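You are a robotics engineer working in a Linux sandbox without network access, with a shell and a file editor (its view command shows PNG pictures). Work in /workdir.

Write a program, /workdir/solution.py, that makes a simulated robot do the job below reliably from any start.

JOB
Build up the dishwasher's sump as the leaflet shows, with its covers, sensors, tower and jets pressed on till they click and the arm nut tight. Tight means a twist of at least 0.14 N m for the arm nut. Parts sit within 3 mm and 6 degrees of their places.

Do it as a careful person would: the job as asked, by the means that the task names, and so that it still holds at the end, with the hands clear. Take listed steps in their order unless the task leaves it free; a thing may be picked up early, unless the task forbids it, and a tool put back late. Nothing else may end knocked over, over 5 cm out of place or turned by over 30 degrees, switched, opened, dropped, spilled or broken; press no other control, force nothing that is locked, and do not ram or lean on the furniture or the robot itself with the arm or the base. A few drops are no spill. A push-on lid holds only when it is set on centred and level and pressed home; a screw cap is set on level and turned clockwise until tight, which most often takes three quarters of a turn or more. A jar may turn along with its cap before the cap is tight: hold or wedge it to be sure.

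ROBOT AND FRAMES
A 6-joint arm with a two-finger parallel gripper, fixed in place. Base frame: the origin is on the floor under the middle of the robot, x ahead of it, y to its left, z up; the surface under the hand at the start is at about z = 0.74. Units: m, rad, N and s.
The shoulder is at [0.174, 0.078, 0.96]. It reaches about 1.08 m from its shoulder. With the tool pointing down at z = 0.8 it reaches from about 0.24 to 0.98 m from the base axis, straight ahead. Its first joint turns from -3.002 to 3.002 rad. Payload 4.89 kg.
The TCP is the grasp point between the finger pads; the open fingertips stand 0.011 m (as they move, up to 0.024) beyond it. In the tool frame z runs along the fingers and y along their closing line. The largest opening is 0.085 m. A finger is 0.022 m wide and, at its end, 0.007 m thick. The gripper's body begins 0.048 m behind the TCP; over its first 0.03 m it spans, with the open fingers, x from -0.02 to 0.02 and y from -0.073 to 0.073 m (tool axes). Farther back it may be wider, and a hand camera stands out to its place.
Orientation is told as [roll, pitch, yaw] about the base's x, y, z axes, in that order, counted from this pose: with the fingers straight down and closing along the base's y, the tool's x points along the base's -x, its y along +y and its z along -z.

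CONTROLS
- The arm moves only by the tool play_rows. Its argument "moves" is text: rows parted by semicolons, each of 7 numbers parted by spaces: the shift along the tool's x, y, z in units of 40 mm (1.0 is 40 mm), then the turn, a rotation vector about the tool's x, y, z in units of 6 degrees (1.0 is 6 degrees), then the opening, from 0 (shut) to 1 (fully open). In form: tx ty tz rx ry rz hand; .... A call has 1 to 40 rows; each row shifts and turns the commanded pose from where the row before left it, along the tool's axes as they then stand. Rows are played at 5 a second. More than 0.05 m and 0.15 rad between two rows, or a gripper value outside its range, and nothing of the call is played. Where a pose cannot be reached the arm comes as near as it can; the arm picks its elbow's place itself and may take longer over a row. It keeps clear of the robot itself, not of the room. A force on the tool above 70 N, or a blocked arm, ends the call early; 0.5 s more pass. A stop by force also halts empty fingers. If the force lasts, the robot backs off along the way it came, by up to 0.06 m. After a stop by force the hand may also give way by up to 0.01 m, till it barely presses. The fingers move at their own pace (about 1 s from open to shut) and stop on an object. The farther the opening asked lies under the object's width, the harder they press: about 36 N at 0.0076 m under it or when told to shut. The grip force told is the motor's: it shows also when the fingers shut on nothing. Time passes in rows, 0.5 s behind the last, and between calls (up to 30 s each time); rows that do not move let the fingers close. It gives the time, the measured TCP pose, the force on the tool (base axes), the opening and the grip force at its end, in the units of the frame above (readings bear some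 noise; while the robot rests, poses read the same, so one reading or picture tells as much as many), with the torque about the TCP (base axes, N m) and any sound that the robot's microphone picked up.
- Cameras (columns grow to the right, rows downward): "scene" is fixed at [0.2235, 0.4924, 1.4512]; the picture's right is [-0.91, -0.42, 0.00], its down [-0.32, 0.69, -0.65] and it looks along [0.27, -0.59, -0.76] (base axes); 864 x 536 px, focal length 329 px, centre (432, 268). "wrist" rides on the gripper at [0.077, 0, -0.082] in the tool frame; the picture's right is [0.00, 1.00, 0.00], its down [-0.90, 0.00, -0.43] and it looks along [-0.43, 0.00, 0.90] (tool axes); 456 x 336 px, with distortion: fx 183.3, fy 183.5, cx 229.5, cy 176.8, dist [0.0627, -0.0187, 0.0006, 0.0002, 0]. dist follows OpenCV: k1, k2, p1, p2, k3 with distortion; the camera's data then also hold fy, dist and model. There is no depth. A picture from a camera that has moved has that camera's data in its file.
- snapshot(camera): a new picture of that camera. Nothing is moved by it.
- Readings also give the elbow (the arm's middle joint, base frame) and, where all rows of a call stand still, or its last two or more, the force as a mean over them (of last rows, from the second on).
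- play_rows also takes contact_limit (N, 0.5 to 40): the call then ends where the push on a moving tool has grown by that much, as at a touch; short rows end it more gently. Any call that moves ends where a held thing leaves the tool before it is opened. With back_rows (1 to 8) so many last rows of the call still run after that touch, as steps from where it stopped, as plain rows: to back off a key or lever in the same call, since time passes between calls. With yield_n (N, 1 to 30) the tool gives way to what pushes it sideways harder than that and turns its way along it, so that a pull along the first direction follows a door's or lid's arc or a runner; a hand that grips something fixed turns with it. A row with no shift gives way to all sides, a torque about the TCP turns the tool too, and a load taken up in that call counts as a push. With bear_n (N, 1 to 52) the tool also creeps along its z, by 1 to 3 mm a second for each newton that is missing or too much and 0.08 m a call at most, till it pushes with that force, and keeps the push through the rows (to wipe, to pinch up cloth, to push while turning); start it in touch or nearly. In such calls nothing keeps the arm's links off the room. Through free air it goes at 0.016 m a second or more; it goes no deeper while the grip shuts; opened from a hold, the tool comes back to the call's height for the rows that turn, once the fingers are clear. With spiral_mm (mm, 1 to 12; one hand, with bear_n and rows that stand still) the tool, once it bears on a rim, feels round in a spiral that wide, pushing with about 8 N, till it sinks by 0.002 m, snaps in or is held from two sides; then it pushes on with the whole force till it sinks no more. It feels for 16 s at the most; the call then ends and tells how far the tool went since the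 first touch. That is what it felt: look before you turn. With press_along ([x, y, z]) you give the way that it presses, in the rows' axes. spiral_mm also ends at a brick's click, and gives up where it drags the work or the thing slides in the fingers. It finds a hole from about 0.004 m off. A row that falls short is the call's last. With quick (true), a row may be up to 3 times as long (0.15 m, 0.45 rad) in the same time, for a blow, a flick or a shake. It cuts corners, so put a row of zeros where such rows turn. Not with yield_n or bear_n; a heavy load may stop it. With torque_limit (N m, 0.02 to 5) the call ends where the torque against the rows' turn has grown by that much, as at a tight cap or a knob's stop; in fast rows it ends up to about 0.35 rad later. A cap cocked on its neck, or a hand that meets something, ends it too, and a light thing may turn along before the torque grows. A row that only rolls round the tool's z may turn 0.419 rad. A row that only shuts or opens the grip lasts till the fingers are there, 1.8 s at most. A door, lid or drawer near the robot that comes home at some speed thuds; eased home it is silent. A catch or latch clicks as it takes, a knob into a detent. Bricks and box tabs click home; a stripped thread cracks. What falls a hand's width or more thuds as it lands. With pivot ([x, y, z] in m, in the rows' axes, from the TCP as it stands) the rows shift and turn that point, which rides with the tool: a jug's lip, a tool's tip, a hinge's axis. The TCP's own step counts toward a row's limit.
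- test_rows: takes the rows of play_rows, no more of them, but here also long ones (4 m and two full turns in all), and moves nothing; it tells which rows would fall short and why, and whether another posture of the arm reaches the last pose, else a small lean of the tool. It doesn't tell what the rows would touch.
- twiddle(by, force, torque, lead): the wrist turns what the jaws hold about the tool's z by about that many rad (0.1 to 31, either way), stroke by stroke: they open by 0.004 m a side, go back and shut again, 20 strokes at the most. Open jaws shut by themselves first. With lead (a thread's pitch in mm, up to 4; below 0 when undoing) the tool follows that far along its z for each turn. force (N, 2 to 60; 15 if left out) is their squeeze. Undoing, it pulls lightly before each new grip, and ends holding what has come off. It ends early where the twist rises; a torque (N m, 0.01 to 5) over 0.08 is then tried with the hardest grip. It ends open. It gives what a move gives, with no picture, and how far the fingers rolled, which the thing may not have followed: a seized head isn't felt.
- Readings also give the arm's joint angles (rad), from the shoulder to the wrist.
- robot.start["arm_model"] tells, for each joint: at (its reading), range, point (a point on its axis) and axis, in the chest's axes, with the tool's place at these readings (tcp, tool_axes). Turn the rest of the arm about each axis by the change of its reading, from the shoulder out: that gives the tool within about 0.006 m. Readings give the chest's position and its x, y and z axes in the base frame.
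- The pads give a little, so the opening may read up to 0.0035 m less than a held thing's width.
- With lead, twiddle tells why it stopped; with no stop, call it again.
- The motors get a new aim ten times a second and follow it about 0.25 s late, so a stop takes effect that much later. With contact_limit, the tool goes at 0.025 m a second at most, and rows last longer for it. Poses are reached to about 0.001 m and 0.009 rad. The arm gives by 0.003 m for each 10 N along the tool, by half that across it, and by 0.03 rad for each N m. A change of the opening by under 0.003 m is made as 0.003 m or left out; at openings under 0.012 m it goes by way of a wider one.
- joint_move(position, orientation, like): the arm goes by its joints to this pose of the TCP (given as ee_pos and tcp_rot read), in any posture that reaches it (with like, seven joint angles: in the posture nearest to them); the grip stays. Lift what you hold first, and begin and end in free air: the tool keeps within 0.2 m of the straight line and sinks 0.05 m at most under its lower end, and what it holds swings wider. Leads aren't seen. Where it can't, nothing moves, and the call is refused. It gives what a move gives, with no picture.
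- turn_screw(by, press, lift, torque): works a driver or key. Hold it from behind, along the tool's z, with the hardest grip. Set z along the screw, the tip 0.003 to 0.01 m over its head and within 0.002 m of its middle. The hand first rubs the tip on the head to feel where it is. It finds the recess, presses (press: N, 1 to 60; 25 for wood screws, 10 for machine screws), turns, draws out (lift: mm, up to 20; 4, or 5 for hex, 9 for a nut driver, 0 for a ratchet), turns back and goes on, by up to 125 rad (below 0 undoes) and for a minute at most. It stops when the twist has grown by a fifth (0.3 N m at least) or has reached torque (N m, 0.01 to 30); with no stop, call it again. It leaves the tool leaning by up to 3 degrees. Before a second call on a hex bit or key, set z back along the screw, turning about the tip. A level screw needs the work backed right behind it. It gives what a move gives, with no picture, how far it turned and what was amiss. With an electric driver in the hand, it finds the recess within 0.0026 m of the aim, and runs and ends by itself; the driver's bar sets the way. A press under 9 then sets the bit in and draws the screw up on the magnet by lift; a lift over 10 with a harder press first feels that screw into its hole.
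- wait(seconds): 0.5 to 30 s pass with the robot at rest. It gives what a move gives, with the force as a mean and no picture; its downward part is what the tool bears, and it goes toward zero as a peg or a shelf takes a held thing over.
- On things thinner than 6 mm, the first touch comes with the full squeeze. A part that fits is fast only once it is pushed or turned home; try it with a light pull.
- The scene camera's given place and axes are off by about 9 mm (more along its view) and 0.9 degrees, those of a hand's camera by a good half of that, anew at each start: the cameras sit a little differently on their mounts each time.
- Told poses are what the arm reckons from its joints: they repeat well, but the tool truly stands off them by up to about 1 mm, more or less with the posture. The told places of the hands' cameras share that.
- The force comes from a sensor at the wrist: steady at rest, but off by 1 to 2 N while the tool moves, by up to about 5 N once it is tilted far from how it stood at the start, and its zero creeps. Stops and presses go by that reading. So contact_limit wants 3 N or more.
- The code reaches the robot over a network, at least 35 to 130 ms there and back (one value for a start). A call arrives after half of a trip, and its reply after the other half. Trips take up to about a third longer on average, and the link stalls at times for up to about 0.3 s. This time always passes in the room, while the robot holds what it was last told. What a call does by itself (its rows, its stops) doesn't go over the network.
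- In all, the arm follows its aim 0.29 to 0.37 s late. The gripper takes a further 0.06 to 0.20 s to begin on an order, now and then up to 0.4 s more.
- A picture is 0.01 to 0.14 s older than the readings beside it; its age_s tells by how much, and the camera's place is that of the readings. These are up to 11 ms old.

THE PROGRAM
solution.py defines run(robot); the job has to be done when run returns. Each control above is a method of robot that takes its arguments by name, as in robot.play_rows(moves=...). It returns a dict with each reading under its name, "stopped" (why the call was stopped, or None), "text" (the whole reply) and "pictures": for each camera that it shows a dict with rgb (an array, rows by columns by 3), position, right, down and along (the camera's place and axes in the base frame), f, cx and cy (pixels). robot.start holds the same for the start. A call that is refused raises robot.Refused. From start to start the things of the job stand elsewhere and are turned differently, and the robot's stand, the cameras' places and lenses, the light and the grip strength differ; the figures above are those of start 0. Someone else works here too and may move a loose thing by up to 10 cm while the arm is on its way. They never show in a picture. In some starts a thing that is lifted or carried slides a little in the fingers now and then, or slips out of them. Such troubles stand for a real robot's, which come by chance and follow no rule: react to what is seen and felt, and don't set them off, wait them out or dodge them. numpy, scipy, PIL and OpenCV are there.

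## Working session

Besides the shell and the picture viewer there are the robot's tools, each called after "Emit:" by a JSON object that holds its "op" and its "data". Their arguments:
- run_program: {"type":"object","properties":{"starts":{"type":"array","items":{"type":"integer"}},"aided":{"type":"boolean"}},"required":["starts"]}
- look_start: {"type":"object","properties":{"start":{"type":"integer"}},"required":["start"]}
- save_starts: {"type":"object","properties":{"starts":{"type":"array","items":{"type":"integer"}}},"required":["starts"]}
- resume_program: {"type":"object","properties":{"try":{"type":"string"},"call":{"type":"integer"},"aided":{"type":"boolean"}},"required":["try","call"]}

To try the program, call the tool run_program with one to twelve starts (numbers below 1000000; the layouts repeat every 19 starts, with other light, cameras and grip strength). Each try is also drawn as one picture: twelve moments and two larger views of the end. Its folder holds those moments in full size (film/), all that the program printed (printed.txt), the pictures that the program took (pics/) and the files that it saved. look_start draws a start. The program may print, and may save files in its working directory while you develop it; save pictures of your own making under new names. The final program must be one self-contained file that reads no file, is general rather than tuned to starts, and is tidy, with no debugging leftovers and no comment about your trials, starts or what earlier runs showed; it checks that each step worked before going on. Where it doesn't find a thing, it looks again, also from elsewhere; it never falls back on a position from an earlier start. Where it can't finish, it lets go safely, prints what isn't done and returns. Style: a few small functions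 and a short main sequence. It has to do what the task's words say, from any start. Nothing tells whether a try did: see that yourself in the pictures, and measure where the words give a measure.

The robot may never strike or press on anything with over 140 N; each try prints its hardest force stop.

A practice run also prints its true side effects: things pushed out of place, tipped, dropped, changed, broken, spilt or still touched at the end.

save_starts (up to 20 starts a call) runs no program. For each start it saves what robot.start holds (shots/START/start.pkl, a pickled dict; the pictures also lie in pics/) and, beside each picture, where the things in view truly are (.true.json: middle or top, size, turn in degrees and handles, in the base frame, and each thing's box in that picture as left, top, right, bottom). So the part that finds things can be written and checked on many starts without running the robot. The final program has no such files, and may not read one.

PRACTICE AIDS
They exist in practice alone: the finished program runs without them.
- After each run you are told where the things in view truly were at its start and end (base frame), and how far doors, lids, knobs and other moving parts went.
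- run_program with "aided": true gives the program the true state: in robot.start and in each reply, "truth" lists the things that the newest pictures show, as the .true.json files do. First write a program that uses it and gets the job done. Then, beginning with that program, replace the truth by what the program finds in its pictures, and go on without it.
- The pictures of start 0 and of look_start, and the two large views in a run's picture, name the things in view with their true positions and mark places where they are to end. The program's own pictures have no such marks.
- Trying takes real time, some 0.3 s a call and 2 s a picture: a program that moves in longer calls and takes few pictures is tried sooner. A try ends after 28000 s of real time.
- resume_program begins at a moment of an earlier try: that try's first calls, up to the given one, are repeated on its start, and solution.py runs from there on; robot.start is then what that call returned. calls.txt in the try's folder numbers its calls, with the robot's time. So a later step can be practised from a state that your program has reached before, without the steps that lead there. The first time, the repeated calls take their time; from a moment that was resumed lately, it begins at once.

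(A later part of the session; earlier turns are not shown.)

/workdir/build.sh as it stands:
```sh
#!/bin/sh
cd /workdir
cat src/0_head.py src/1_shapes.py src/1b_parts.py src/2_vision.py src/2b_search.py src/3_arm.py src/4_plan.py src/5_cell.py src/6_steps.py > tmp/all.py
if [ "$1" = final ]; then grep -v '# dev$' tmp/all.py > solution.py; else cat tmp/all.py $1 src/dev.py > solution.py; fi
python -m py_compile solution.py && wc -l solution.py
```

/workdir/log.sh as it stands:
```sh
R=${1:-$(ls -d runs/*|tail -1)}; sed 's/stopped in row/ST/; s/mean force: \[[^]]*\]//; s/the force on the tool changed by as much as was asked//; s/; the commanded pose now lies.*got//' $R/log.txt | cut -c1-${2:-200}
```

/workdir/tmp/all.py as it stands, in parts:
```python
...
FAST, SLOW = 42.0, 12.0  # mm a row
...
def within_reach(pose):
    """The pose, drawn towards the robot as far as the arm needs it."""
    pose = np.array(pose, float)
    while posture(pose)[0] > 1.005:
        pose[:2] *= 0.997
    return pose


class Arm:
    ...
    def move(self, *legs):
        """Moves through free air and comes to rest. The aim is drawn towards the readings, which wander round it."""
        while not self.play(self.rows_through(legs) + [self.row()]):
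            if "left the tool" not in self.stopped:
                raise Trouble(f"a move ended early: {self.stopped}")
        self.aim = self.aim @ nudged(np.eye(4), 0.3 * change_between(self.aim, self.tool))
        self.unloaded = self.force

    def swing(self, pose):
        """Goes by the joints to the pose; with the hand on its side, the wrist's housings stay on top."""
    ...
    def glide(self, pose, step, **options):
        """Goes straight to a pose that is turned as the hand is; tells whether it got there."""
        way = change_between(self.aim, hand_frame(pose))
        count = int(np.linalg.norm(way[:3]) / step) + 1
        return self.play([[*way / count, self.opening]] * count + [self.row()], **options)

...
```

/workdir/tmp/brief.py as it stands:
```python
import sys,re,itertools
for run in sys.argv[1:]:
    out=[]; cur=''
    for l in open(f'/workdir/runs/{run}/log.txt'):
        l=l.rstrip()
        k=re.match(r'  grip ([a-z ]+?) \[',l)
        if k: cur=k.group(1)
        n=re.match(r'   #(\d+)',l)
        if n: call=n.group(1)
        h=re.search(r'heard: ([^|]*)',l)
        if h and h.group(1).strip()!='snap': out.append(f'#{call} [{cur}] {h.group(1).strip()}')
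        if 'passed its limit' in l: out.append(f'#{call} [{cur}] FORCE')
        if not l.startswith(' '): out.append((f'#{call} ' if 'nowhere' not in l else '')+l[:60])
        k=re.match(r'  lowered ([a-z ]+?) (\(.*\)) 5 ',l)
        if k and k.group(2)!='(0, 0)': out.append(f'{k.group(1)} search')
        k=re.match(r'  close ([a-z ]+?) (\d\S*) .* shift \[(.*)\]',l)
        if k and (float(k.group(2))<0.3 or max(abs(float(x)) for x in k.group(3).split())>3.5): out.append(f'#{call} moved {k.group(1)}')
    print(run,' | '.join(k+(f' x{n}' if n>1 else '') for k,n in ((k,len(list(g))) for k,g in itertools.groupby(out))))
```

Emit:
{"op": "run_program", "data": {"starts": [100,101,102,103,104,105,106,107,108,109,110,111], "aided": false}}

```text
start 100: the program ran to its end; ended at 717 s after 383 calls; force stops 0; side effects: none; picture: runs/030_start100/film.png
truly, at the start (base frame, m): dishwasher sump middle [0.668, 0.274, 0.767], turned -86.0 degrees; check valve middle [0.653, -0.173, 0.753], turned 13.0 degrees; drain rotor middle [0.73, 0.072, 0.758], turned -90.0 degrees; flood float middle [0.655, 0.065, 0.754], turned -90.0 degrees; diverter gear middle [0.771, -0.201, 0.744], turned 170.0 degrees; diverter disc middle [0.818, -0.045, 0.751], turned -90.0 degrees; fine filter middle [0.685, 0.585, 0.768], turned -90.0 degrees; flat screen middle [0.805, 0.54, 0.758], turned -90.0 degrees; coarse filter middle [0.685, 0.498, 0.766], turned -90.0 degrees; arm bearing middle [0.592, 0.6, 0.747], turned -90.0 degrees; short spray arm middle [0.71, 0.668, 0.755], turned 0.0 degrees; valve cap middle [0.717, -0.202, 0.75], turned 85.0 degrees; drain cover middle [0.73, -0.03, 0.754], turned 9.0 degrees; float stop middle [0.709, -0.133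, 0.751], turned -56.0 degrees; soil sensor middle [0.608, -0.162, 0.753], turned -22.0 degrees; heat probe middle [0.639, -0.23, 0.747], turned -42.0 degrees
truly, at the end (base frame, m): dishwasher sump middle [0.668, 0.274, 0.767], turned -86.0 degrees; flood float middle [0.741, 0.242, 0.77], turned -86.0 degrees; flat screen middle [0.665, 0.317, 0.802], turned -86.0 degrees; coarse filter middle [0.663, 0.348, 0.805], turned -86.0 degrees; short spray arm middle [0.667, 0.274, 0.845], turned -86.0 degrees; valve cap middle [0.705, 0.176, 0.782], turned 74.0 degrees; drain cover middle [0.626, 0.183, 0.783], turned -2.0 degrees; float stop middle [0.74, 0.242, 0.792], turned -68.0 degrees; soil sensor middle [0.596, 0.264, 0.775], turned -18.0 degrees; heat probe middle [0.592, 0.329, 0.776], turned -54.0 degrees; spray tower middle [0.668, 0.274, 0.816], turned -88.0 degrees; arm nut middle [0.668, 0.274, 0.858], turned -39.0 degrees; end jet middle [0.676, 0.152, 0.855], turned -86.0 degrees; blue valve tray middle [0.71, -0.02, 0.747], turned -90.0 degrees; sump leaflet middle [0.987, 0.267, 0.873], turned -92.0 degrees
sim 717 wall 3756 X pinch [611. 382. 108. 113.   0. -90.] True False 26.4 [ 0.4 -0.2  0.4] 108.3
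The sump is built up.

start 101: the program ran to its end; ended at 814 s after 416 calls; force stops 0; side effects: none; picture: runs/030_start101/film.png
truly, at the start (base frame, m): dishwasher sump middle [0.668, 0.279, 0.767], turned 12.0 degrees; check valve middle [0.78, -0.06, 0.757], turned -90.0 degrees; drain rotor middle [0.78, 0.072, 0.758], turned -90.0 degrees; flood float middle [0.654, 0.052, 0.754], turned 175.0 degrees; diverter gear middle [0.868, -0.117, 0.748], turned -90.0 degrees; diverter disc middle [0.868, -0.045, 0.751], turned -90.0 degrees; fine filter middle [0.735, 0.585, 0.768], turned -90.0 degrees; flat screen middle [0.855, 0.54, 0.758], turned -90.0 degrees; coarse filter middle [0.735, 0.498, 0.766], turned -90.0 degrees; arm bearing middle [0.626, 0.589, 0.747], turned -46.0 degrees; short spray arm middle [0.76, 0.668, 0.755], turned 0.0 degrees; valve cap middle [0.753, -0.114, 0.754], turned -40.0 degrees; drain cover middle [0.78, 0.005, 0.754], turned -90.0 degrees; float stop middle [0.67, -0.046, 0.751], turned 81.0 degrees; soil sensor middle [0.689, -0.109, 0.757], turned 54.0 degrees; heat probe middle [0.815, -0.241, 0.747], turned -146.0 degrees
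truly, at the end (base frame, m): dishwasher sump middle [0.668, 0.279, 0.767], turned 12.0 degrees; flood float middle [0.69, 0.355, 0.77], turned 172.0 degrees; fine filter middle [0.595, 0.263, 0.785], turned -93.0 degrees; flat screen middle [0.627, 0.271, 0.802], turned 12.0 degrees; coarse filter middle [0.595, 0.263, 0.805], turned -168.0 degrees; short spray arm middle [0.668, 0.279, 0.845], turned 12.0 degrees; valve cap middle [0.76, 0.329, 0.782], turned -43.0 degrees; drain cover middle [0.764, 0.25, 0.783], turned -93.0 degrees; float stop middle [0.689, 0.355, 0.792], turned 77.0 degrees; soil sensor middle [0.688, 0.21, 0.775], turned 51.0 degrees; heat probe middle [0.625, 0.196, 0.776], turned -137.0 degrees; spray tower middle [0.668, 0.279, 0.816], turned -94.0 degrees; arm nut middle [0.668, 0.279, 0.858], turned -97.0 degrees; end jet middle [0.787, 0.304, 0.855], turned 72.0 degrees; end jet middle [0.549, 0.255, 0.855], turned -47.0 degrees; sump leaflet middle [1.032, 0.356, 0.873], turned -92.0 degrees
sim 814 wall 3882 X pinch [578. 365. 108. -58.   0.  90.] True False 26.9 [-0.2 -0.4 -0.3] 108.5
The sump is built up.

start 102: the program ran to its end; ended at 856 s after 440 calls; force stops 0; side effects: none; picture: runs/030_start102/film.png
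truly, at the start (base frame, m): dishwasher sump middle [0.655, 0.197, 0.767], turned 168.0 degrees; check valve middle [0.857, -0.307, 0.753], turned 171.0 degrees; drain rotor middle [0.78, -0.028, 0.758], turned -90.0 degrees; flood float middle [0.705, -0.035, 0.754], turned -90.0 degrees; diverter gear middle [0.868, -0.217, 0.748], turned -90.0 degrees; diverter disc middle [0.868, -0.145, 0.751], turned -90.0 degrees; fine filter middle [0.766, 0.491, 0.768], turned -91.0 degrees; flat screen middle [0.855, 0.44, 0.758], turned -90.0 degrees; coarse filter middle [0.735, 0.398, 0.766], turned -90.0 degrees; arm bearing middle [0.642, 0.5, 0.747], turned -90.0 degrees; short spray arm middle [0.76, 0.568, 0.755], turned 0.0 degrees; valve cap middle [0.669, -0.284, 0.75], turned 29.0 degrees; drain cover middle [0.78, -0.095, 0.754], turned -90.0 degrees; float stop middle [0.718, -0.202, 0.751], turned 109.0 degrees; soil sensor middle [0.665, -0.169, 0.757], turned 54.0 degrees; heat probe middle [0.726, -0.15, 0.751], turned 28.0 degrees
truly, at the end (base frame, m): dishwasher sump middle [0.655, 0.197, 0.767], turned 168.0 degrees; flood float middle [0.606, 0.135, 0.77], turned -87.0 degrees; fine filter middle [0.73, 0.182, 0.785], turned -87.0 degrees; flat screen middle [0.698, 0.189, 0.802], turned 168.0 degrees; coarse filter middle [0.729, 0.182, 0.805], turned 169.0 degrees; short spray arm middle [0.656, 0.196, 0.845], turned -12.0 degrees; valve cap middle [0.551, 0.188, 0.782], turned 33.0 degrees; drain cover middle [0.579, 0.262, 0.783], turned -87.0 degrees; float stop middle [0.606, 0.136, 0.792], turned 113.0 degrees; soil sensor middle [0.665, 0.269, 0.775], turned 57.0 degrees; heat probe middle [0.729, 0.255, 0.776], turned -27.0 degrees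; spray tower middle [0.655, 0.197, 0.816], turned -89.0 degrees; arm nut middle [0.655, 0.197, 0.858], turned 134.0 degrees; end jet middle [0.536, 0.222, 0.855], turned 110.0 degrees; end jet middle [0.775, 0.17, 0.855], turned -79.0 degrees; blue filter tray middle [0.76, 0.48, 0.746], turned -90.0 degrees
sim 856 wall 4305 X pinch [ 761.  124.  108. -171.    0.  -90.] True False 26.9 [-0.3 -0.1 -0.2] 108.0
The sump is built up.

start 103: the program ran to its end; ended at 813 s after 419 calls; force stops 0; side effects: none; picture: runs/030_start103/film.png
truly, at the start (base frame, m): dishwasher sump middle [0.682, 0.179, 0.767], turned -94.0 degrees; check valve middle [0.82, -0.295, 0.753], turned -81.0 degrees; drain rotor middle [0.772, -0.013, 0.758], turned -31.0 degrees; flood float middle [0.705, -0.035, 0.754], turned -90.0 degrees; diverter gear middle [0.868, -0.217, 0.748], turned -90.0 degrees; diverter disc middle [0.868, -0.145, 0.751], turned -90.0 degrees; fine filter middle [0.735, 0.485, 0.768], turned -90.0 degrees; flat screen middle [0.855, 0.44, 0.758], turned -90.0 degrees; coarse filter middle [0.762, 0.388, 0.766], turned 80.0 degrees; arm bearing middle [0.66, 0.472, 0.747], turned -62.0 degrees; short spray arm middle [0.76, 0.568, 0.755], turned 0.0 degrees; valve cap middle [0.695, -0.277, 0.75], turned 78.0 degrees; drain cover middle [0.78, -0.095, 0.754], turned -90.0 degrees; float stop middle [0.86, -0.327, 0.747], turned -21.0 degrees; soil sensor middle [0.74, -0.148, 0.757], turned 72.0 degrees; heat probe middle [0.706, -0.338, 0.747], turned -137.0 degrees
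truly, at the end (base frame, m): dishwasher sump middle [0.682, 0.179, 0.767], turned -94.0 degrees; flood float middle [0.75, 0.137, 0.77], turned -94.0 degrees; fine filter middle [0.688, 0.255, 0.785], turned -95.0 degrees; flat screen middle [0.685, 0.222, 0.802], turned -94.0 degrees; coarse filter middle [0.688, 0.255, 0.805], turned 86.0 degrees; short spray arm middle [0.682, 0.179, 0.845], turned 86.0 degrees; valve cap middle [0.705, 0.077, 0.782], turned 88.0 degrees; drain cover middle [0.628, 0.095, 0.783], turned -95.0 degrees; float stop middle [0.749, 0.138, 0.792], turned -27.0 degrees; soil sensor middle [0.61, 0.179, 0.775], turned 68.0 degrees; heat probe middle [0.615, 0.244, 0.776], turned -139.0 degrees; spray tower middle [0.682, 0.179, 0.816], turned -97.0 degrees; arm nut middle [0.682, 0.179, 0.858], turned 79.0 degrees; end jet middle [0.673, 0.058, 0.855], turned -94.0 degrees; end jet middle [0.691, 0.301, 0.855], turned -86.0 degrees; blue valve tray middle [0.76, -0.12, 0.747], turned -90.0 degrees
sim 813 wall 4118 X pinch [641. 294. 108. -75.   0.  90.] True False 26.9 [ 0.1  0.3 -2.4] 108.3
The sump is built up.

start 104: the program ran to its end; ended at 760 s after 381 calls; force stops 1, the hardest at 70 N; side effects: none; picture: runs/030_start104/film.png
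truly, at the start (base frame, m): dishwasher sump middle [0.746, 0.18, 0.767], turned 91.0 degrees; check valve middle [0.819, -0.191, 0.757], turned 5.0 degrees; drain rotor middle [0.842, -0.006, 0.758], turned 114.0 degrees; flood float middle [0.719, -0.014, 0.754], turned -174.0 degrees; diverter gear middle [0.918, -0.217, 0.748], turned -90.0 degrees; diverter disc middle [0.918, -0.145, 0.751], turned -90.0 degrees; fine filter middle [0.775, 0.484, 0.768], turned -90.0 degrees; flat screen middle [0.895, 0.44, 0.758], turned -90.0 degrees; coarse filter middle [0.776, 0.397, 0.766], turned -90.0 degrees; arm bearing middle [0.837, 0.378, 0.747], turned -11.0 degrees; valve cap middle [0.788, -0.317, 0.75], turned -132.0 degrees; drain cover middle [0.83, -0.095, 0.754], turned -90.0 degrees; float stop middle [0.711, -0.186, 0.751], turned 84.0 degrees; soil sensor middle [0.89, -0.346, 0.753], turned -114.0 degrees; heat probe middle [0.72, -0.232, 0.751], turned 29.0 degrees; spray tower middle [0.915, -0.048, 0.788], turned -90.0 degrees
truly, at the end (base frame, m): dishwasher sump middle [0.746, 0.18, 0.767], turned 91.0 degrees; flood float middle [0.675, 0.215, 0.77], turned -174.0 degrees; fine filter middle [0.747, 0.104, 0.785], turned -89.0 degrees; flat screen middle [0.746, 0.138, 0.802], turned 91.0 degrees; coarse filter middle [0.748, 0.105, 0.805], turned -89.0 degrees; short spray arm middle [0.745, 0.181, 0.845], turned 91.0 degrees; valve cap middle [0.714, 0.28, 0.782], turned -132.0 degrees; drain cover middle [0.792, 0.269, 0.783], turned -89.0 degrees; float stop middle [0.675, 0.215, 0.792], turned 85.0 degrees; soil sensor middle [0.818, 0.187, 0.775], turned -114.0 degrees; heat probe middle [0.819, 0.122, 0.776], turned -44.0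 degrees; spray tower middle [0.746, 0.18, 0.816], turned -91.0 degrees; arm nut middle [0.746, 0.18, 0.858], turned 104.0 degrees; end jet middle [0.743, 0.303, 0.855], turned -106.0 degrees; end jet middle [0.748, 0.059, 0.855], turned -89.0 degrees; blue filter tray middle [0.8, 0.48, 0.746], turned -90.0 degrees
sim 760 wall 3550 X pinch [739.  53. 108. -59.   0.  90.] True False 26.4 [-0.2 -0.2 -1.2] 107.8
The sump is built up.

start 105: the program ran to its end; ended at 1020 s after 481 calls; force stops 0; side effects: none; picture: runs/030_start105/film.png
truly, at the start (base frame, m): dishwasher sump middle [0.67, 0.33, 0.767], turned -90.0 degrees; check valve middle [0.705, -0.18, 0.753], turned 5.0 degrees; drain rotor middle [0.73, 0.122, 0.758], turned -90.0 degrees; flood float middle [0.624, 0.091, 0.754], turned 114.0 degrees; diverter gear middle [0.818, -0.067, 0.748], turned -90.0 degrees; diverter disc middle [0.818, 0.005, 0.751], turned -90.0 degrees; fine filter middle [0.672, 0.636, 0.768], turned -123.0 degrees; flat screen middle [0.805, 0.59, 0.758], turned -90.0 degrees; coarse filter middle [0.685, 0.548, 0.766], turned -90.0 degrees; arm bearing middle [0.592, 0.65, 0.747], turned -90.0 degrees; short spray arm middle [0.71, 0.718, 0.755], turned 0.0 degrees; valve cap middle [0.628, -0.19, 0.75], turned -137.0 degrees; drain cover middle [0.713, 0.039, 0.754], turned 131.0 degrees; float stop middle [0.735, -0.089, 0.751], turned -109.0 degrees; soil sensor middle [0.78, -0.168, 0.753], turned 57.0 degrees; heat probe middle [0.63, -0.125, 0.747], turned 41.0 degrees
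truly, at the end (base frame, m): dishwasher sump middle [0.67, 0.33, 0.767], turned -90.0 degrees; flood float middle [0.741, 0.294, 0.77], turned 113.0 degrees; flat screen middle [0.671, 0.373, 0.802], turned -90.0 degrees; coarse filter middle [0.67, 0.405, 0.805], turned -90.0 degrees; short spray arm middle [0.669, 0.33, 0.845], turned 91.0 degrees; valve cap middle [0.7, 0.23, 0.782], turned -137.0 degrees; drain cover middle [0.622, 0.242, 0.783], turned 131.0 degrees; float stop middle [0.74, 0.294, 0.792], turned -110.0 degrees; soil sensor middle [0.598, 0.325, 0.775], turned 61.0 degrees; heat probe middle [0.598, 0.39, 0.776], turned 109.0 degrees; spray tower middle [0.67, 0.33, 0.816], turned -92.0 degrees; arm nut middle [0.67, 0.33, 0.858], turned -129.0 degrees; end jet middle [0.671, 0.208, 0.855], turned -161.0 degrees; blue valve tray middle [0.71, 0.03, 0.747], turned -90.0 degrees; sump leaflet middle [0.992, 0.348, 0.873], turned -89.0 degrees
sim 1020 wall 4365 X pinch [621. 441. 108. -71.   0.  90.] True False 26.4 [ 0.  -0.1 -0.1] 108.1
The sump is built up.

start 106: the program ran to its end; ended at 823 s after 442 calls; force stops 0; side effects: none; picture: runs/030_start106/film.png
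truly, at the start (base frame, m): dishwasher sump middle [0.675, 0.335, 0.767], turned -98.0 degrees; check valve middle [0.71, 0.057, 0.757], turned -105.0 degrees; drain rotor middle [0.779, 0.137, 0.758], turned -109.0 degrees; flood float middle [0.72, 0.123, 0.754], turned 33.0 degrees; diverter gear middle [0.868, -0.067, 0.748], turned -90.0 degrees; diverter disc middle [0.868, 0.005, 0.751], turned -90.0 degrees; fine filter middle [0.735, 0.635, 0.768], turned -90.0 degrees; flat screen middle [0.855, 0.59, 0.758], turned -90.0 degrees; coarse filter middle [0.735, 0.548, 0.766], turned -90.0 degrees; arm bearing middle [0.667, 0.629, 0.747], turned -36.0 degrees; short spray arm middle [0.76, 0.718, 0.755], turned 0.0 degrees; valve cap middle [0.661, -0.009, 0.754], turned 39.0 degrees; drain cover middle [0.78, 0.055, 0.754], turned -90.0 degrees; float stop middle [0.886, -0.157, 0.747], turned 138.0 degrees; soil sensor middle [0.724, -0.172, 0.753], turned 13.0 degrees; heat probe middle [0.73, -0.009, 0.751], turned 60.0 degrees
truly, at the end (base frame, m): dishwasher sump middle [0.675, 0.335, 0.767], turned -98.0 degrees; flood float middle [0.74, 0.29, 0.77], turned 24.0 degrees; flat screen middle [0.682, 0.377, 0.802], turned -99.0 degrees; coarse filter middle [0.686, 0.41, 0.805], turned -98.0 degrees; short spray arm middle [0.674, 0.335, 0.845], turned 83.0 degrees; valve cap middle [0.691, 0.232, 0.782], turned 47.0 degrees; drain cover middle [0.615, 0.254, 0.783], turned -83.0 degrees; float stop middle [0.739, 0.29, 0.792], turned 146.0 degrees; soil sensor middle [0.603, 0.34, 0.775], turned 20.0 degrees; spray tower middle [0.675, 0.335, 0.816], turned -84.0 degrees; arm nut middle [0.675, 0.335, 0.858], turned -23.0 degrees; end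 jet middle [0.659, 0.214, 0.855], turned 148.0 degrees; end jet middle [0.689, 0.456, 0.855], turned -82.0 degrees; blue valve tray middle [0.76, 0.03, 0.747], turned -90.0 degrees; sump leaflet middle [1.031, 0.365, 0.873], turned -92.0 degrees
sim 823 wall 4137 X pinch [642. 452. 108. -78.   0.  90.] True False 26.4 [ 0.1  0.1 -0.3] 108.4
The sump is built up.

start 107: the program ran to its end; ended at 760 s after 403 calls; force stops 0; side effects: none; picture: runs/030_start107/film.png
truly, at the start (base frame, m): dishwasher sump middle [0.66, 0.327, 0.767], turned -87.0 degrees; check valve middle [0.608, -0.181, 0.753], turned -131.0 degrees; drain rotor middle [0.715, 0.13, 0.758], turned 97.0 degrees; flood float middle [0.655, 0.115, 0.754], turned -90.0 degrees; diverter gear middle [0.818, -0.067, 0.748], turned -90.0 degrees; diverter disc middle [0.818, 0.005, 0.751], turned -90.0 degrees; fine filter middle [0.685, 0.635, 0.768], turned -90.0 degrees; flat screen middle [0.805, 0.59, 0.758], turned -90.0 degrees; coarse filter middle [0.685, 0.548, 0.766], turned -90.0 degrees; arm bearing middle [0.605, 0.545, 0.747], turned -68.0 degrees; short spray arm middle [0.71, 0.718, 0.755], turned 0.0 degrees; valve cap middle [0.685, -0.192, 0.75], turned -96.0 degrees; drain cover middle [0.721, 0.057, 0.754], turned 145.0 degrees; float stop middle [0.711, -0.012, 0.751], turned 107.0 degrees; soil sensor middle [0.799, -0.159, 0.753], turned -77.0 degrees; heat probe middle [0.743, -0.138, 0.747], turned -93.0 degrees
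truly, at the end (base frame, m): dishwasher sump middle [0.66, 0.327, 0.767], turned -87.0 degrees; flood float middle [0.732, 0.295, 0.77], turned -87.0 degrees; fine filter middle [0.656, 0.403, 0.785], turned -87.0 degrees; flat screen middle [0.658, 0.37, 0.802], turned -87.0 degrees; coarse filter middle [0.656, 0.404, 0.805], turned -87.0 degrees; short spray arm middle [0.659, 0.328, 0.845], turned 93.0 degrees; valve cap middle [0.695, 0.229, 0.782], turned -93.0 degrees; drain cover middle [0.616, 0.237, 0.783], turned 148.0 degrees; float stop middle [0.731, 0.295, 0.792], turned 112.0 degrees; soil sensor middle [0.588, 0.318, 0.775], turned -74.0 degrees; heat probe middle [0.585, 0.383, 0.776], turned -102.0 degrees; spray tower middle [0.66, 0.327, 0.816], turned -89.0 degrees; arm nut middle [0.66, 0.327, 0.858], turned -8.0 degrees; end jet middle [0.666, 0.206, 0.855], turned -74.0 degrees; blue valve tray middle [0.71, 0.03, 0.747], turned -90.0 degrees; sump leaflet middle [0.989, 0.357, 0.873], turned -91.0 degrees
sim 760 wall 3593 X pinch [604. 436. 108. -67.   0.  90.] True False 26.5 [ 0.1  0.3 -0.3] 108.1
The sump is built up.

start 108: the program ran to its end; ended at 796 s after 416 calls; force stops 0; side effects: none; picture: runs/030_start108/film.png
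truly, at the start (base frame, m): dishwasher sump middle [0.648, 0.277, 0.767], turned -90.0 degrees; check valve middle [0.682, -0.049, 0.757], turned -171.0 degrees; drain rotor middle [0.73, 0.072, 0.758], turned -90.0 degrees; flood float middle [0.672, 0.051, 0.754], turned 92.0 degrees; diverter gear middle [0.818, -0.117, 0.748], turned -90.0 degrees; diverter disc middle [0.818, -0.045, 0.751], turned -90.0 degrees; fine filter middle [0.709, 0.584, 0.768], turned -106.0 degrees; flat screen middle [0.805, 0.54, 0.758], turned -90.0 degrees; coarse filter middle [0.685, 0.498, 0.766], turned -90.0 degrees; arm bearing middle [0.612, 0.473, 0.747], turned -43.0 degrees; short spray arm middle [0.71, 0.668, 0.755], turned 0.0 degrees; valve cap middle [0.637, -0.231, 0.75], turned 148.0 degrees; drain cover middle [0.73, 0.005, 0.754], turned -90.0 degrees; float stop middle [0.732, -0.083, 0.751], turned 159.0 degrees; soil sensor middle [0.79, -0.188, 0.753], turned -111.0 degrees; heat probe middle [0.846, -0.211, 0.747], turned 44.0 degrees
truly, at the end (base frame, m): dishwasher sump middle [0.648, 0.277, 0.767], turned -90.0 degrees; flood float middle [0.719, 0.241, 0.77], turned 92.0 degrees; fine filter middle [0.649, 0.353, 0.785], turned -106.0 degrees; flat screen middle [0.648, 0.32, 0.802], turned -90.0 degrees; coarse filter middle [0.648, 0.353, 0.805], turned -90.0 degrees; short spray arm middle [0.647, 0.277, 0.845], turned 90.0 degrees; valve cap middle [0.677, 0.177, 0.783], turned 148.0 degrees; drain cover middle [0.6, 0.189, 0.783], turned -91.0 degrees; float stop middle [0.718, 0.24, 0.792], turned 159.0 degrees; soil sensor middle [0.576, 0.272, 0.775], turned -111.0 degrees; heat probe middle [0.576, 0.337, 0.776], turned 29.0 degrees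; spray tower middle [0.648, 0.277, 0.816], turned -93.0 degrees; arm nut middle [0.648, 0.277, 0.858], turned -61.0 degrees; end jet middle [0.648, 0.155, 0.855], turned -152.0 degrees; end jet middle [0.646, 0.399, 0.855], turned -89.0 degrees; blue valve tray middle [0.71, -0.02, 0.747], turned -90.0 degrees
sim 796 wall 3775 X pinch [598. 388. 108. -70.   0.  90.] True False 26.5 [-0.2  0.1  0. ] 107.9
The sump is built up.

start 109: the program ran to its end; ended at 760 s after 401 calls; force stops 0; side effects: none; picture: runs/030_start109/film.png
truly, at the start (base frame, m): dishwasher sump middle [0.64, 0.229, 0.767], turned -99.0 degrees; check valve middle [0.62, -0.057, 0.757], turned 85.0 degrees; drain rotor middle [0.73, 0.022, 0.758], turned -90.0 degrees; flood float middle [0.661, 0.035, 0.754], turned 42.0 degrees; diverter gear middle [0.818, -0.167, 0.748], turned -90.0 degrees; diverter disc middle [0.818, -0.095, 0.751], turned -90.0 degrees; fine filter middle [0.703, 0.536, 0.768], turned 128.0 degrees; flat screen middle [0.805, 0.49, 0.758], turned -90.0 degrees; coarse filter middle [0.685, 0.448, 0.766], turned -90.0 degrees; arm bearing middle [0.576, 0.542, 0.747], turned -29.0 degrees; short spray arm middle [0.71, 0.618, 0.755], turned 0.0 degrees; valve cap middle [0.711, -0.13, 0.754], turned 135.0 degrees; drain cover middle [0.698, -0.065, 0.754], turned 115.0 degrees; float stop middle [0.714, -0.269, 0.747], turned 106.0 degrees; soil sensor middle [0.804, -0.245, 0.753], turned -103.0 degrees; heat probe middle [0.606, -0.128, 0.751], turned -45.0 degrees
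truly, at the end (base frame, m): dishwasher sump middle [0.64, 0.229, 0.767], turned -99.0 degrees; flood float middle [0.703, 0.181, 0.77], turned 47.0 degrees; fine filter middle [0.652, 0.304, 0.785], turned 134.0 degrees; flat screen middle [0.647, 0.272, 0.802], turned -99.0 degrees; coarse filter middle [0.652, 0.305, 0.805], turned -99.0 degrees; short spray arm middle [0.639, 0.229, 0.845], turned 81.0 degrees; valve cap middle [0.654, 0.125, 0.782], turned 141.0 degrees; drain cover middle [0.578, 0.15, 0.783], turned 120.0 degrees; float stop middle [0.703, 0.182, 0.792], turned 112.0 degrees; soil sensor middle [0.568, 0.235, 0.775], turned -113.0 degrees; heat probe middle [0.579, 0.299, 0.776], turned -84.0 degrees; spray tower middle [0.64, 0.229, 0.816], turned -101.0 degrees; arm nut middle [0.64, 0.229, 0.858], turned 107.0 degrees; end jet middle [0.621, 0.108, 0.855], turned -94.0 degrees; end jet middle [0.658, 0.35, 0.855], turned -84.0 degrees; blue valve tray middle [0.71, -0.07, 0.747], turned -90.0 degrees
sim 760 wall 3624 X pinch [610. 347. 108. -80.   0.  90.] True False 26.4 [ 0.4  0.2 -0.1] 108.1
The sump is built up.

start 110: the program ran to its end; ended at 828 s after 419 calls; force stops 0; side effects: none; picture: runs/030_start110/film.png
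truly, at the start (base frame, m): dishwasher sump middle [0.669, 0.29, 0.767], turned -89.0 degrees; check valve middle [0.863, -0.226, 0.753], turned -82.0 degrees; drain rotor middle [0.776, 0.096, 0.758], turned 10.0 degrees; flood float middle [0.705, 0.065, 0.754], turned -90.0 degrees; diverter gear middle [0.868, -0.117, 0.748], turned -90.0 degrees; diverter disc middle [0.868, -0.045, 0.751], turned -90.0 degrees; fine filter middle [0.735, 0.585, 0.768], turned -90.0 degrees; flat screen middle [0.855, 0.54, 0.758], turned -90.0 degrees; coarse filter middle [0.735, 0.498, 0.766], turned -90.0 degrees; arm bearing middle [0.642, 0.6, 0.747], turned -90.0 degrees; short spray arm middle [0.76, 0.668, 0.755], turned 0.0 degrees; valve cap middle [0.747, -0.241, 0.75], turned -146.0 degrees; drain cover middle [0.78, 0.005, 0.754], turned -90.0 degrees; float stop middle [0.703, -0.177, 0.747], turned 131.0 degrees; soil sensor middle [0.762, -0.102, 0.757], turned 115.0 degrees; heat probe middle [0.695, -0.213, 0.747], turned 178.0 degrees
truly, at the end (base frame, m): dishwasher sump middle [0.669, 0.29, 0.767], turned -89.0 degrees; flood float middle [0.74, 0.255, 0.77], turned -89.0 degrees; fine filter middle [0.668, 0.365, 0.785], turned -89.0 degrees; flat screen middle [0.669, 0.332, 0.801], turned -89.0 degrees; coarse filter middle [0.667, 0.365, 0.805], turned -89.0 degrees; short spray arm middle [0.669, 0.289, 0.845], turned -89.0 degrees; valve cap middle [0.701, 0.19, 0.782], turned -144.0 degrees; drain cover middle [0.623, 0.201, 0.783], turned -94.0 degrees; float stop middle [0.74, 0.255, 0.792], turned 130.0 degrees; soil sensor middle [0.597, 0.283, 0.775], turned 116.0 degrees; heat probe middle [0.596, 0.348, 0.776], turned -178.0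 degrees; spray tower middle [0.669, 0.289, 0.816], turned -89.0 degrees; arm nut middle [0.669, 0.289, 0.858], turned -39.0 degrees; end jet middle [0.665, 0.411, 0.855], turned 169.0 degrees; end jet middle [0.672, 0.167, 0.855], turned -89.0 degrees; blue valve tray middle [0.76, -0.02, 0.747], turned -90.0 degrees
sim 828 wall 4128 X pinch [616. 400. 108. -69.   0.  90.] True False 26.6 [-0.1  0.2 -0.2] 108.0
The sump is built up.

start 111: the program ran to its end; ended at 766 s after 402 calls; force stops 0; side effects: none; picture: runs/030_start111/film.png
truly, at the start (base frame, m): dishwasher sump middle [0.717, 0.336, 0.767], turned -90.0 degrees; check valve middle [0.656, -0.018, 0.757], turned 68.0 degrees; drain rotor middle [0.768, 0.131, 0.758], turned -17.0 degrees; flood float middle [0.713, 0.136, 0.754], turned 81.0 degrees; diverter gear middle [0.868, -0.067, 0.748], turned -90.0 degrees; diverter disc middle [0.868, 0.005, 0.751], turned -90.0 degrees; fine filter middle [0.712, 0.629, 0.768], turned 84.0 degrees; flat screen middle [0.855, 0.59, 0.758], turned -90.0 degrees; coarse filter middle [0.735, 0.548, 0.766], turned -90.0 degrees; arm bearing middle [0.665, 0.533, 0.747], turned 64.0 degrees; short spray arm middle [0.76, 0.718, 0.755], turned 0.0 degrees; valve cap middle [0.68, -0.122, 0.75], turned 27.0 degrees; drain cover middle [0.764, 0.01, 0.754], turned 164.0 degrees; float stop middle [0.758, -0.047, 0.751], turned 1.0 degrees; soil sensor middle [0.754, -0.123, 0.753], turned -160.0 degrees; heat probe middle [0.713, -0.201, 0.747], turned -96.0 degrees
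truly, at the end (base frame, m): dishwasher sump middle [0.717, 0.336, 0.767], turned -90.0 degrees; flood float middle [0.786, 0.3, 0.77], turned 83.0 degrees; fine filter middle [0.717, 0.412, 0.785], turned 84.0 degrees; flat screen middle [0.717, 0.379, 0.802], turned -91.0 degrees; coarse filter middle [0.717, 0.412, 0.805], turned -90.0 degrees; short spray arm middle [0.717, 0.336, 0.845], turned 110.0 degrees; valve cap middle [0.746, 0.236, 0.782], turned 26.0 degrees; drain cover middle [0.668, 0.248, 0.783], turned 164.0 degrees; float stop middle [0.786, 0.3, 0.792], turned 0.0 degrees; soil sensor middle [0.645, 0.331, 0.775], turned -161.0 degrees; heat probe middle [0.645, 0.396, 0.776], turned -105.0 degrees; spray tower middle [0.717, 0.336, 0.816], turned -92.0 degrees; arm nut middle [0.717, 0.336, 0.858], turned -52.0 degrees; end jet middle [0.676, 0.451, 0.855], turned -70.0 degrees; blue filter tray middle [0.76, 0.63, 0.746], turned -90.0 degrees
sim 766 wall 3692 X pinch [666. 448. 108. 109.   0. -90.] True False 26.4 [ 0.1 -0.3 -0.3] 108.3
Stopped: it found no way there; nothing moved. Not fitted: second end jet.
```

```bash
cd /workdir; python tmp/brief.py $(cd runs; ls -d 030_*); ./log.sh runs/030_start111 220 | tail -30
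```

```text
030_start100 #329 X pinch [666. 147. 108. -67.   0.  90.] True False 26.8 [-0. | #364 X pinch [611. 382. 108. 113.   0. -90.] True False 26.4 [ 0. | #380 The sump is built up.
030_start101 #368 X pinch [742. 181. 108. -48.   0.  90.] True False 26.5 [ 0. | #397 X pinch [578. 365. 108. -58.   0.  90.] True False 26.9 [-0. | #413 The sump is built up.
030_start102 #386 X pinch [527. 218. 108. -72.   0.  90.] True False 26.5 [ 0. | #421 X pinch [ 761.  124.  108. -171.    0.  -90.] True False 26. | #437 The sump is built up.
030_start103 #192 moved fine filter | #360 X pinch [662.  55. 108. -75.   0.  90.] True False 26.2 [ 0. | #400 X pinch [641. 294. 108. -75.   0.  90.] True False 26.9 [ 0. | #416 The sump is built up.
030_start104 #134 [heat probe] FORCE | #347 X pinch [735. 304. 108. -99.   0.  90.] True False 26.7 [ 0. | #371 X pinch [739.  53. 108. -59.   0.  90.] True False 26.4 [-0. | #378 The sump is built up.
030_start105 #110 heat probe: it slipped out of the fingers | #151 heat probe: it slipped out of the fingers | #195 soil sensor: it slipped out of the fingers | #427 X pinch [659. 204. 108. -71.   0.  90.] True False 26.7 [ 0. | #462 X pinch [621. 441. 108. -71.   0.  90.] True False 26.4 [ 0. | #478 The sump is built up.
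030_start106 #48 moved check valve | #383 X pinch [649. 210. 108. -68.   0.  90.] True False 26.7 [ 0. | #423 X pinch [642. 452. 108. -78.   0.  90.] True False 26.4 [ 0. | #439 The sump is built up.
030_start107 #349 X pinch [655. 202. 108. 112.   0. -90.] True False 26.5 [ 0. | #384 X pinch [604. 436. 108. -67.   0.  90.] True False 26.5 [ 0. | #400 The sump is built up.
030_start108 arm bearing search | #361 X pinch [638. 151. 108. 109.   0. -90.] True False 26.7 [-0. | #397 X pinch [598. 388. 108. -70.   0.  90.] True False 26.5 [-0. | #413 The sump is built up.
030_start109 #347 X pinch [611. 106. 108. -80.   0.  90.] True False 26.4 [ 0. | #382 X pinch [610. 347. 108. -80.   0.  90.] True False 26.4 [ 0. | #398 The sump is built up.
030_start110 #112 moved heat probe | #116 moved heat probe | #120 moved heat probe | #124 moved heat probe | #360 X pinch [662. 164. 108. 112.   0. -90.] True False 26.3 [ 0. | #400 X pinch [616. 400. 108. -69.   0.  90.] True False 26.6 [-0. | #416 The sump is built up.
030_start111 #24 moved flood float | #355 X pinch [707. 211. 108. 110.   0. -90.] True False 26.4 [-0. | #395 X pinch [666. 448. 108. 109.   0. -90.] True False 26.4 [ 0. | #399 Stopped: it found no way there; nothing moved. Not fitted: s
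   #378 t719 w3456 play n14  p(717.1 246.2 169.3) y-90 l0 F[-0.5, -0.5, -0.1] T0.010 g49.5/0 
   #379 snapshot
  sump 0.48 [-0.  -0.2] 0.1
  skew 0.76 0.26 [ 0.6 -0.1]
   #380 t721 w3463 play n4  p(717.8 245.9 135.0) y-89 l0 F[-0.4, -0.3, 0.0] T0.010 g49.5/0 
   #381 t723 w3468 play n6 {'contact_limit': 4} p(718.1 246.1 116.0) y-89 l0 F[-0.8, -0.5, 0.0] T0.020 g49.5/0 
   #382 t724 w3471 play n1  p(718.1 246.1 115.9) y-89 l0 F[-0.9, -0.3, -0.2] T0.020 g32.7/0 
   #383 t726 w3493 play n8  p(747.7 251.7 115.8) y-70 l0 F[-0.9, -0.2, -0.5] T0.010 g32.7/0 
   #384 t728 w3504 play n1  p(747.7 251.8 115.7) y-70 l0 F[-0.5, -0.3, -0.5] T0.000 g28.5/2 
   #385 t729 w3511 play n1  p(747.7 251.8 115.7) y-70 l0 F[-0.8, -0.4, -0.5] T0.000 g45.3/0 
   #386 t730 w3515 play n3  p(747.6 251.9 159.5) y-70 l0 F[-0.4, -0.5, -0.6] T0.000 g45.3/0 
   #387 t731 w3517 play n2  p(747.4 252.1 169.9) y-70 l0 F[-0.4, -0.5, -0.5] T-0.010 g50.4/0 
   #388 snapshot
  sump 0.46 [-0.1 -0. ] 0.05
  skew 19.46 0.25 [1.4 0.2]
   #389 t734 w3527 play n10  p(666.3 448.4 379.4) y0 l0 F[-0.5, -0.7, -0.4] T0.000 g41.1/0 
   #390 t739 w3539 join n1 {'position': [0.6190873841635813, 0.43129997626482247, 1.12], 'orientation': [-1.5707963267948966, 0.0, 1.9099240595289637], 'like': [0.5330289831159369, 0.648, 0.0, 0.763, -0.15979632679489658
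  swung [  31.   37.    0.   44.   -9. -101.   90.] [  31.   14.    0.   99.   23. -101.   90.] [-0.3  0.1  0.2  0.1 -0.  -0.2]
   #391 t741 w3545 play n7  p(618.7 431.2 149.8) y109 l0 F[2.1, -2.7, 2.2] T0.670 g41.1/0 
   #392 t743 w3549 play n5  p(618.7 431.5 108.5) y109 l0 F[1.9, -1.9, 2.2] T0.550 g41.1/0 
   #393 t746 w3558 play n12 {'contact_limit': 4} p(665.2 447.6 108.4) y109 l0 F[1.9, -2.6, 1.5] T0.640 g41.1/0 
   #394 snapshot
   #395 t759 w3671 play n9  p(665.7 447.7 108.3) y109 l0 F[2.0, -2.9, 1.2] T0.670 g26.4/45 heard: snap
X pinch [666. 448. 108. 109.   0. -90.] True False 26.4 [ 0.1 -0.3 -0.3] 108.3
   #396 snapshot
   #397 t761 w3680 play n1  p(665.7 447.7 108.3) y109 l0 F[2.2, -2.8, 1.6] T0.690 g41.1/0 
   #398 t763 w3684 play n6  p(618.7 430.8 107.9) y109 l0 F[2.1, -2.1, 2.1] T0.570 g41.1/0 
   #399 t765 w3688 play n8  p(618.4 430.7 381.2) y109 l0 F[1.8, -2.2, 1.8] T0.570 g41.1/0 
Stopped: it found no way there; nothing moved. Not fitted: second end jet.
   #400 t766 w3692 play n1  p(618.5 430.8 379.8) y109 l0 F[1.5, -2.2, 2.0] T0.560 g47.1/0 
```

```bash
cd /workdir; ./log.sh runs/030_start104 220 | grep -B22 -A22 -m1 "passed its limit"
```

```text
   #118 snapshot
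  hold heat probe 0.27 0.27 0 0
  sump 0.59 [ 0.9 -0.2] 0.13
   #119 t226 w888 play n5  p(829.6 104.1 69.2) y-59 l50 F[-1.0, -0.9, 0.7] T-0.100 g13.9/40 
   #120 t227 w897 play n6 {'contact_limit': 5} p(829.1 103.8 60.8) y-59 l50 F[-1.5, -0.7, -0.9] T-0.080 g13.9/39 ST 6: ; the commanded pose now lies on the ro
  lowered heat probe (0, 0) 5 6.3
   #121 t229 w905 play n4 {'contact_limit': 8} p(829.1 103.9 58.7) y-59 l50 F[-1.3, -1.1, -4.1] T-0.090 g13.9/40 ST 4: ; the commanded pose now lies on the ro
  lowered heat probe (0, 0) 8 4.2
   #122 t230 w913 play n3 {'contact_limit': 12} p(829.2 103.8 58.6) y-59 l50 F[-4.2, -1.9, 0.0] T-0.070 g13.9/40 ST 3: ; the commanded pose now lies on the ro
  lowered heat probe (0, 0) 12 4.1
   #123 t232 w920 play n3  p(829.2 103.6 58.5) y-59 l50 F[-2.8, -0.5, 11.4] T-0.060 g13.9/40 
   #124 t233 w927 play n3  p(829.5 103.4 57.2) y-59 l51 F[-4.1, -0.2, 21.4] T-0.050 g13.9/39 
   #125 t234 w935 play n3  p(829.5 103.4 56.5) y-59 l51 F[-1.6, -1.2, 24.5] T-0.120 g13.9/40 
   #126 t236 w942 play n3  p(829.5 103.8 56.7) y-59 l50 F[-2.0, -1.1, 4.8] T-0.090 g13.9/40 
   #127 t237 w949 play n1  p(829.5 103.8 56.7) y-59 l50 F[-1.1, -0.9, -0.1] T-0.110 g20.8/0 
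   #128 t239 w953 play n5  p(830.2 103.9 92.6) y-59 l50 F[-1.2, -0.3, -0.3] T-0.100 g20.8/0 
   #129 snapshot
  seated heat probe 0.41 [0.  1.5 0. ] 0
   #130 t242 w963 play n11  p(819.9 121.5 88.4) y-59 l0 F[0.1, -0.5, 0.2] T0.010 g0.0/32 
   #131 t244 w970 play n6 {'contact_limit': 5.0} p(820.2 121.6 77.5) y-59 l0 F[-0.1, -0.4, 0.1] T0.030 g0.0/32 ST 6: ; the commanded pose now lies on the ro
   #132 t246 w978 play n3  p(820.0 121.7 77.5) y-59 l0 F[-1.4, -0.3, 9.9] T0.020 g0.0/30 
   #133 t247 w986 play n3  p(820.1 121.7 77.4) y-59 l0 F[-1.4, 0.5, 18.9] T0.020 g0.0/30 
   #134 t248 w995 play n3  p(820.2 121.6 73.6) y-59 l0 F[-1.5, -0.9, 2.4] T0.030 g0.0/32 heard: snap | stops so far: 1, the hardest at 70 N | ST 3: the force on the tool passed its limit at 70 N (the readings are from af
  pushed heat probe -0.7 True
   #135 t250 w1000 play n2  p(819.3 121.5 84.9) y-59 l0 F[0.2, 0.2, -0.3] T0.000 g0.0/32 stops so far: 1, the hardest at 70 N
   #136 t255 w1012 play n22  p(888.9 -346.8 62.6) y-45 l-0 F[0.2, 0.0, -0.2] T0.010 g45.5/0 stops so far: 1, the hardest at 70 N
   #137 snapshot
  close soil sensor 0.55 [ 890.4 -346.2    0. ] -0.0 0 shift [0.7 0.7 0. ]
  grip soil sensor [ 890.4 -346.2   37.9  -45.     0. ] 36 True [818. 186.  59. -44.   0.] [ 0.   0.  37.9] 0
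   #138 t257 w1017 play n1  p(889.0 -346.9 62.8) y-45 l-0 F[0.0, -0.2, -0.1] T0.010 g36.3/0 stops so far: 1, the hardest at 70 N
   #139 t259 w1023 play n7 {'contact_limit': 6} p(890.1 -346.7 38.2) y-45 l-0 F[-0.1, -0.7, -0.3] T0.020 g36.3/0 stops so far: 1, the hardest at 70 N
   #140 t260 w1027 play n1  p(890.2 -346.8 38.3) y-45 l0 F[0.2, -0.4, 0.0] T0.010 g22.8/40 stops so far: 1, the hardest at 70 N
   #141 t265 w1042 play n19  p(818.4 186.5 143.0) y-44 l0 F[-0.2, -0.4, 0.1] T0.010 g22.8/40 stops so far: 1, the hardest at 70 N
   #142 snapshot
  hold soil sensor 0.47 0.54 -1 0
  sump 0.59 [-0.5  0.6] -0.08
   #143 t267 w1051 play n7  p(818.7 186.3 74.7) y-44 l0 F[0.2, 0.1, 0.1] T0.010 g22.8/40 stops so far: 1, the hardest at 70 N
   #144 t269 w1060 play n6 {'contact_limit': 5} p(818.5 186.3 60.6) y-44 l0 F[0.3, -0.2, 0.2] T0.020 g22.8/40 stops so far: 1, the hardest at 70 N | ST 6: ; the commanded pose now lies on the ro
  lowered soil sensor (0, 0) 5 1.3
   #145 t271 w1069 play n3  p(818.7 186.3 60.4) y-44 l0 F[-2.4, -0.5, 9.8] T0.020 g22.8/40 stops so far: 1, the hardest at 70 N
   #146 t272 w1078 play n3  p(818.6 186.2 60.3) y-44 l-0 F[-2.8, -0.2, 19.0] T0.030 g22.8/40 stops so far: 1, the hardest at 70 N
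   #147 t274 w1086 play n3  p(817.9 186.3 59.3) y-44 l0 F[-5.4, -0.6, 21.6] T0.020 g22.8/40 heard: snap | stops so far: 1, the hardest at 70 N
   #148 t275 w1093 play n3  p(817.9 186.3 59.4) y-44 l-0 F[0.6, 0.1, 7.4] T0.020 g22.8/40 stops so far: 1, the hardest at 70 N
   #149 t276 w1101 play n3  p(817.9 186.2 59.4) y-44 l-0 F[1.5, 0.4, 3.3] T0.020 g22.8/40 stops so far: 1, the hardest at 70 N
   #150 t278 w1107 play n1  p(817.9 186.3 59.3) y-44 l-0 F[-0.2, -0.2, 0.0] T0.020 g29.7/0 stops so far: 1, the hardest at 70 N
```

```bash
cd /workdir; tail -8 runs/030_start111/calls.txt | cut -c1-260; cat > tmp/exp9.py <<'E'
def run(robot):
    arm = Arm(robot); arm.opening = 41
    side = np.array([619.1, 431.3, 380, 109.43, 0, -90]); up = np.array([666, 448, 380, 0, 0.])
    print("  X joints", arm.joints.round(1), arm.tool[:3, 3].round(1))
    def attempt(name, pose):
        try:
            arm.swing(pose); print("X", name, "ok", arm.joints.round()); return True
        except robot.Refused as r:
            print("X", name, "refused", r); return False
    for name, pose in [("same", up), ("again", up), ("lower", up - (0, 0, 40, 0, 0)), ("higher", up + (0, 0, 40, 0, 0)), ("nearer", up - (70, 45, 0, 0, 0)),
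                       ("nearer2", up - (140, 90, 0, 0, 0)), ("yaw+60", up + (0, 0, 0, 60, 0)), ("yaw-60", up - (0, 0, 0, 60, 0)), ("left", up + (-50, 70, 0, 0, 0)), ("right", up + (50, -70, 0, 0, 0))]:
        if attempt(name, within_reach(pose)):
            if not attempt("  back", side):
                arm.move((within_reach(up), FAST)); attempt("  back2", side)
            arm.glide(side + (0, 0, 1.2, 0, 0, 0), 5)
E
./build.sh tmp/exp9.py
```

```text
393 746.2 s play_rows
394 746.3 s snapshot
395 759.3 s play_rows
396 759.4 s snapshot
397 760.8 s play_rows
398 762.7 s play_rows
399 765.0 s play_rows
400 766.2 s play_rows
1803 solution.py
```

Emit:
{"op": "resume_program", "data": {"try": "030_start111", "call": 399, "aided": true}}

```text
start 111: the program ran to its end; ended at 869 s after 30 calls; force stops 0; side effects: none; picture: runs/031_start111/film.png
truly, at the start (base frame, m): dishwasher sump middle [0.717, 0.336, 0.767], turned -90.0 degrees; check valve middle [0.656, -0.018, 0.757], turned 68.0 degrees; drain rotor middle [0.768, 0.131, 0.758], turned -17.0 degrees; flood float middle [0.713, 0.136, 0.754], turned 81.0 degrees; diverter gear middle [0.868, -0.067, 0.748], turned -90.0 degrees; diverter disc middle [0.868, 0.005, 0.751], turned -90.0 degrees; fine filter middle [0.712, 0.629, 0.768], turned 84.0 degrees; flat screen middle [0.855, 0.59, 0.758], turned -90.0 degrees; coarse filter middle [0.735, 0.548, 0.766], turned -90.0 degrees; arm bearing middle [0.665, 0.533, 0.747], turned 64.0 degrees; short spray arm middle [0.76, 0.718, 0.755], turned 0.0 degrees; valve cap middle [0.68, -0.122, 0.75], turned 27.0 degrees; drain cover middle [0.764, 0.01, 0.754], turned 164.0 degrees; float stop middle [0.758, -0.047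, 0.751], turned 1.0 degrees; soil sensor middle [0.754, -0.123, 0.753], turned -160.0 degrees; heat probe middle [0.713, -0.201, 0.747], turned -96.0 degrees
truly, at the end (base frame, m): dishwasher sump middle [0.717, 0.336, 0.767], turned -90.0 degrees; flood float middle [0.786, 0.3, 0.77], turned 83.0 degrees; fine filter middle [0.717, 0.412, 0.785], turned 84.0 degrees; flat screen middle [0.717, 0.379, 0.802], turned -91.0 degrees; coarse filter middle [0.717, 0.412, 0.805], turned -90.0 degrees; short spray arm middle [0.717, 0.336, 0.845], turned 110.0 degrees; valve cap middle [0.746, 0.236, 0.782], turned 26.0 degrees; drain cover middle [0.668, 0.248, 0.783], turned 164.0 degrees; float stop middle [0.786, 0.3, 0.792], turned 0.0 degrees; soil sensor middle [0.645, 0.331, 0.775], turned -161.0 degrees; heat probe middle [0.645, 0.396, 0.776], turned -105.0 degrees; spray tower middle [0.717, 0.336, 0.816], turned -92.0 degrees; arm nut middle [0.717, 0.336, 0.858], turned -52.0 degrees; end jet middle [0.676, 0.451, 0.855], turned -70.0 degrees
sim 869 wall 203 X right ok [20. 37.  0. 43. 81. 90. 20.]
X   back ok [  30.   14.    0.   99.   23. -101.   90.]
```

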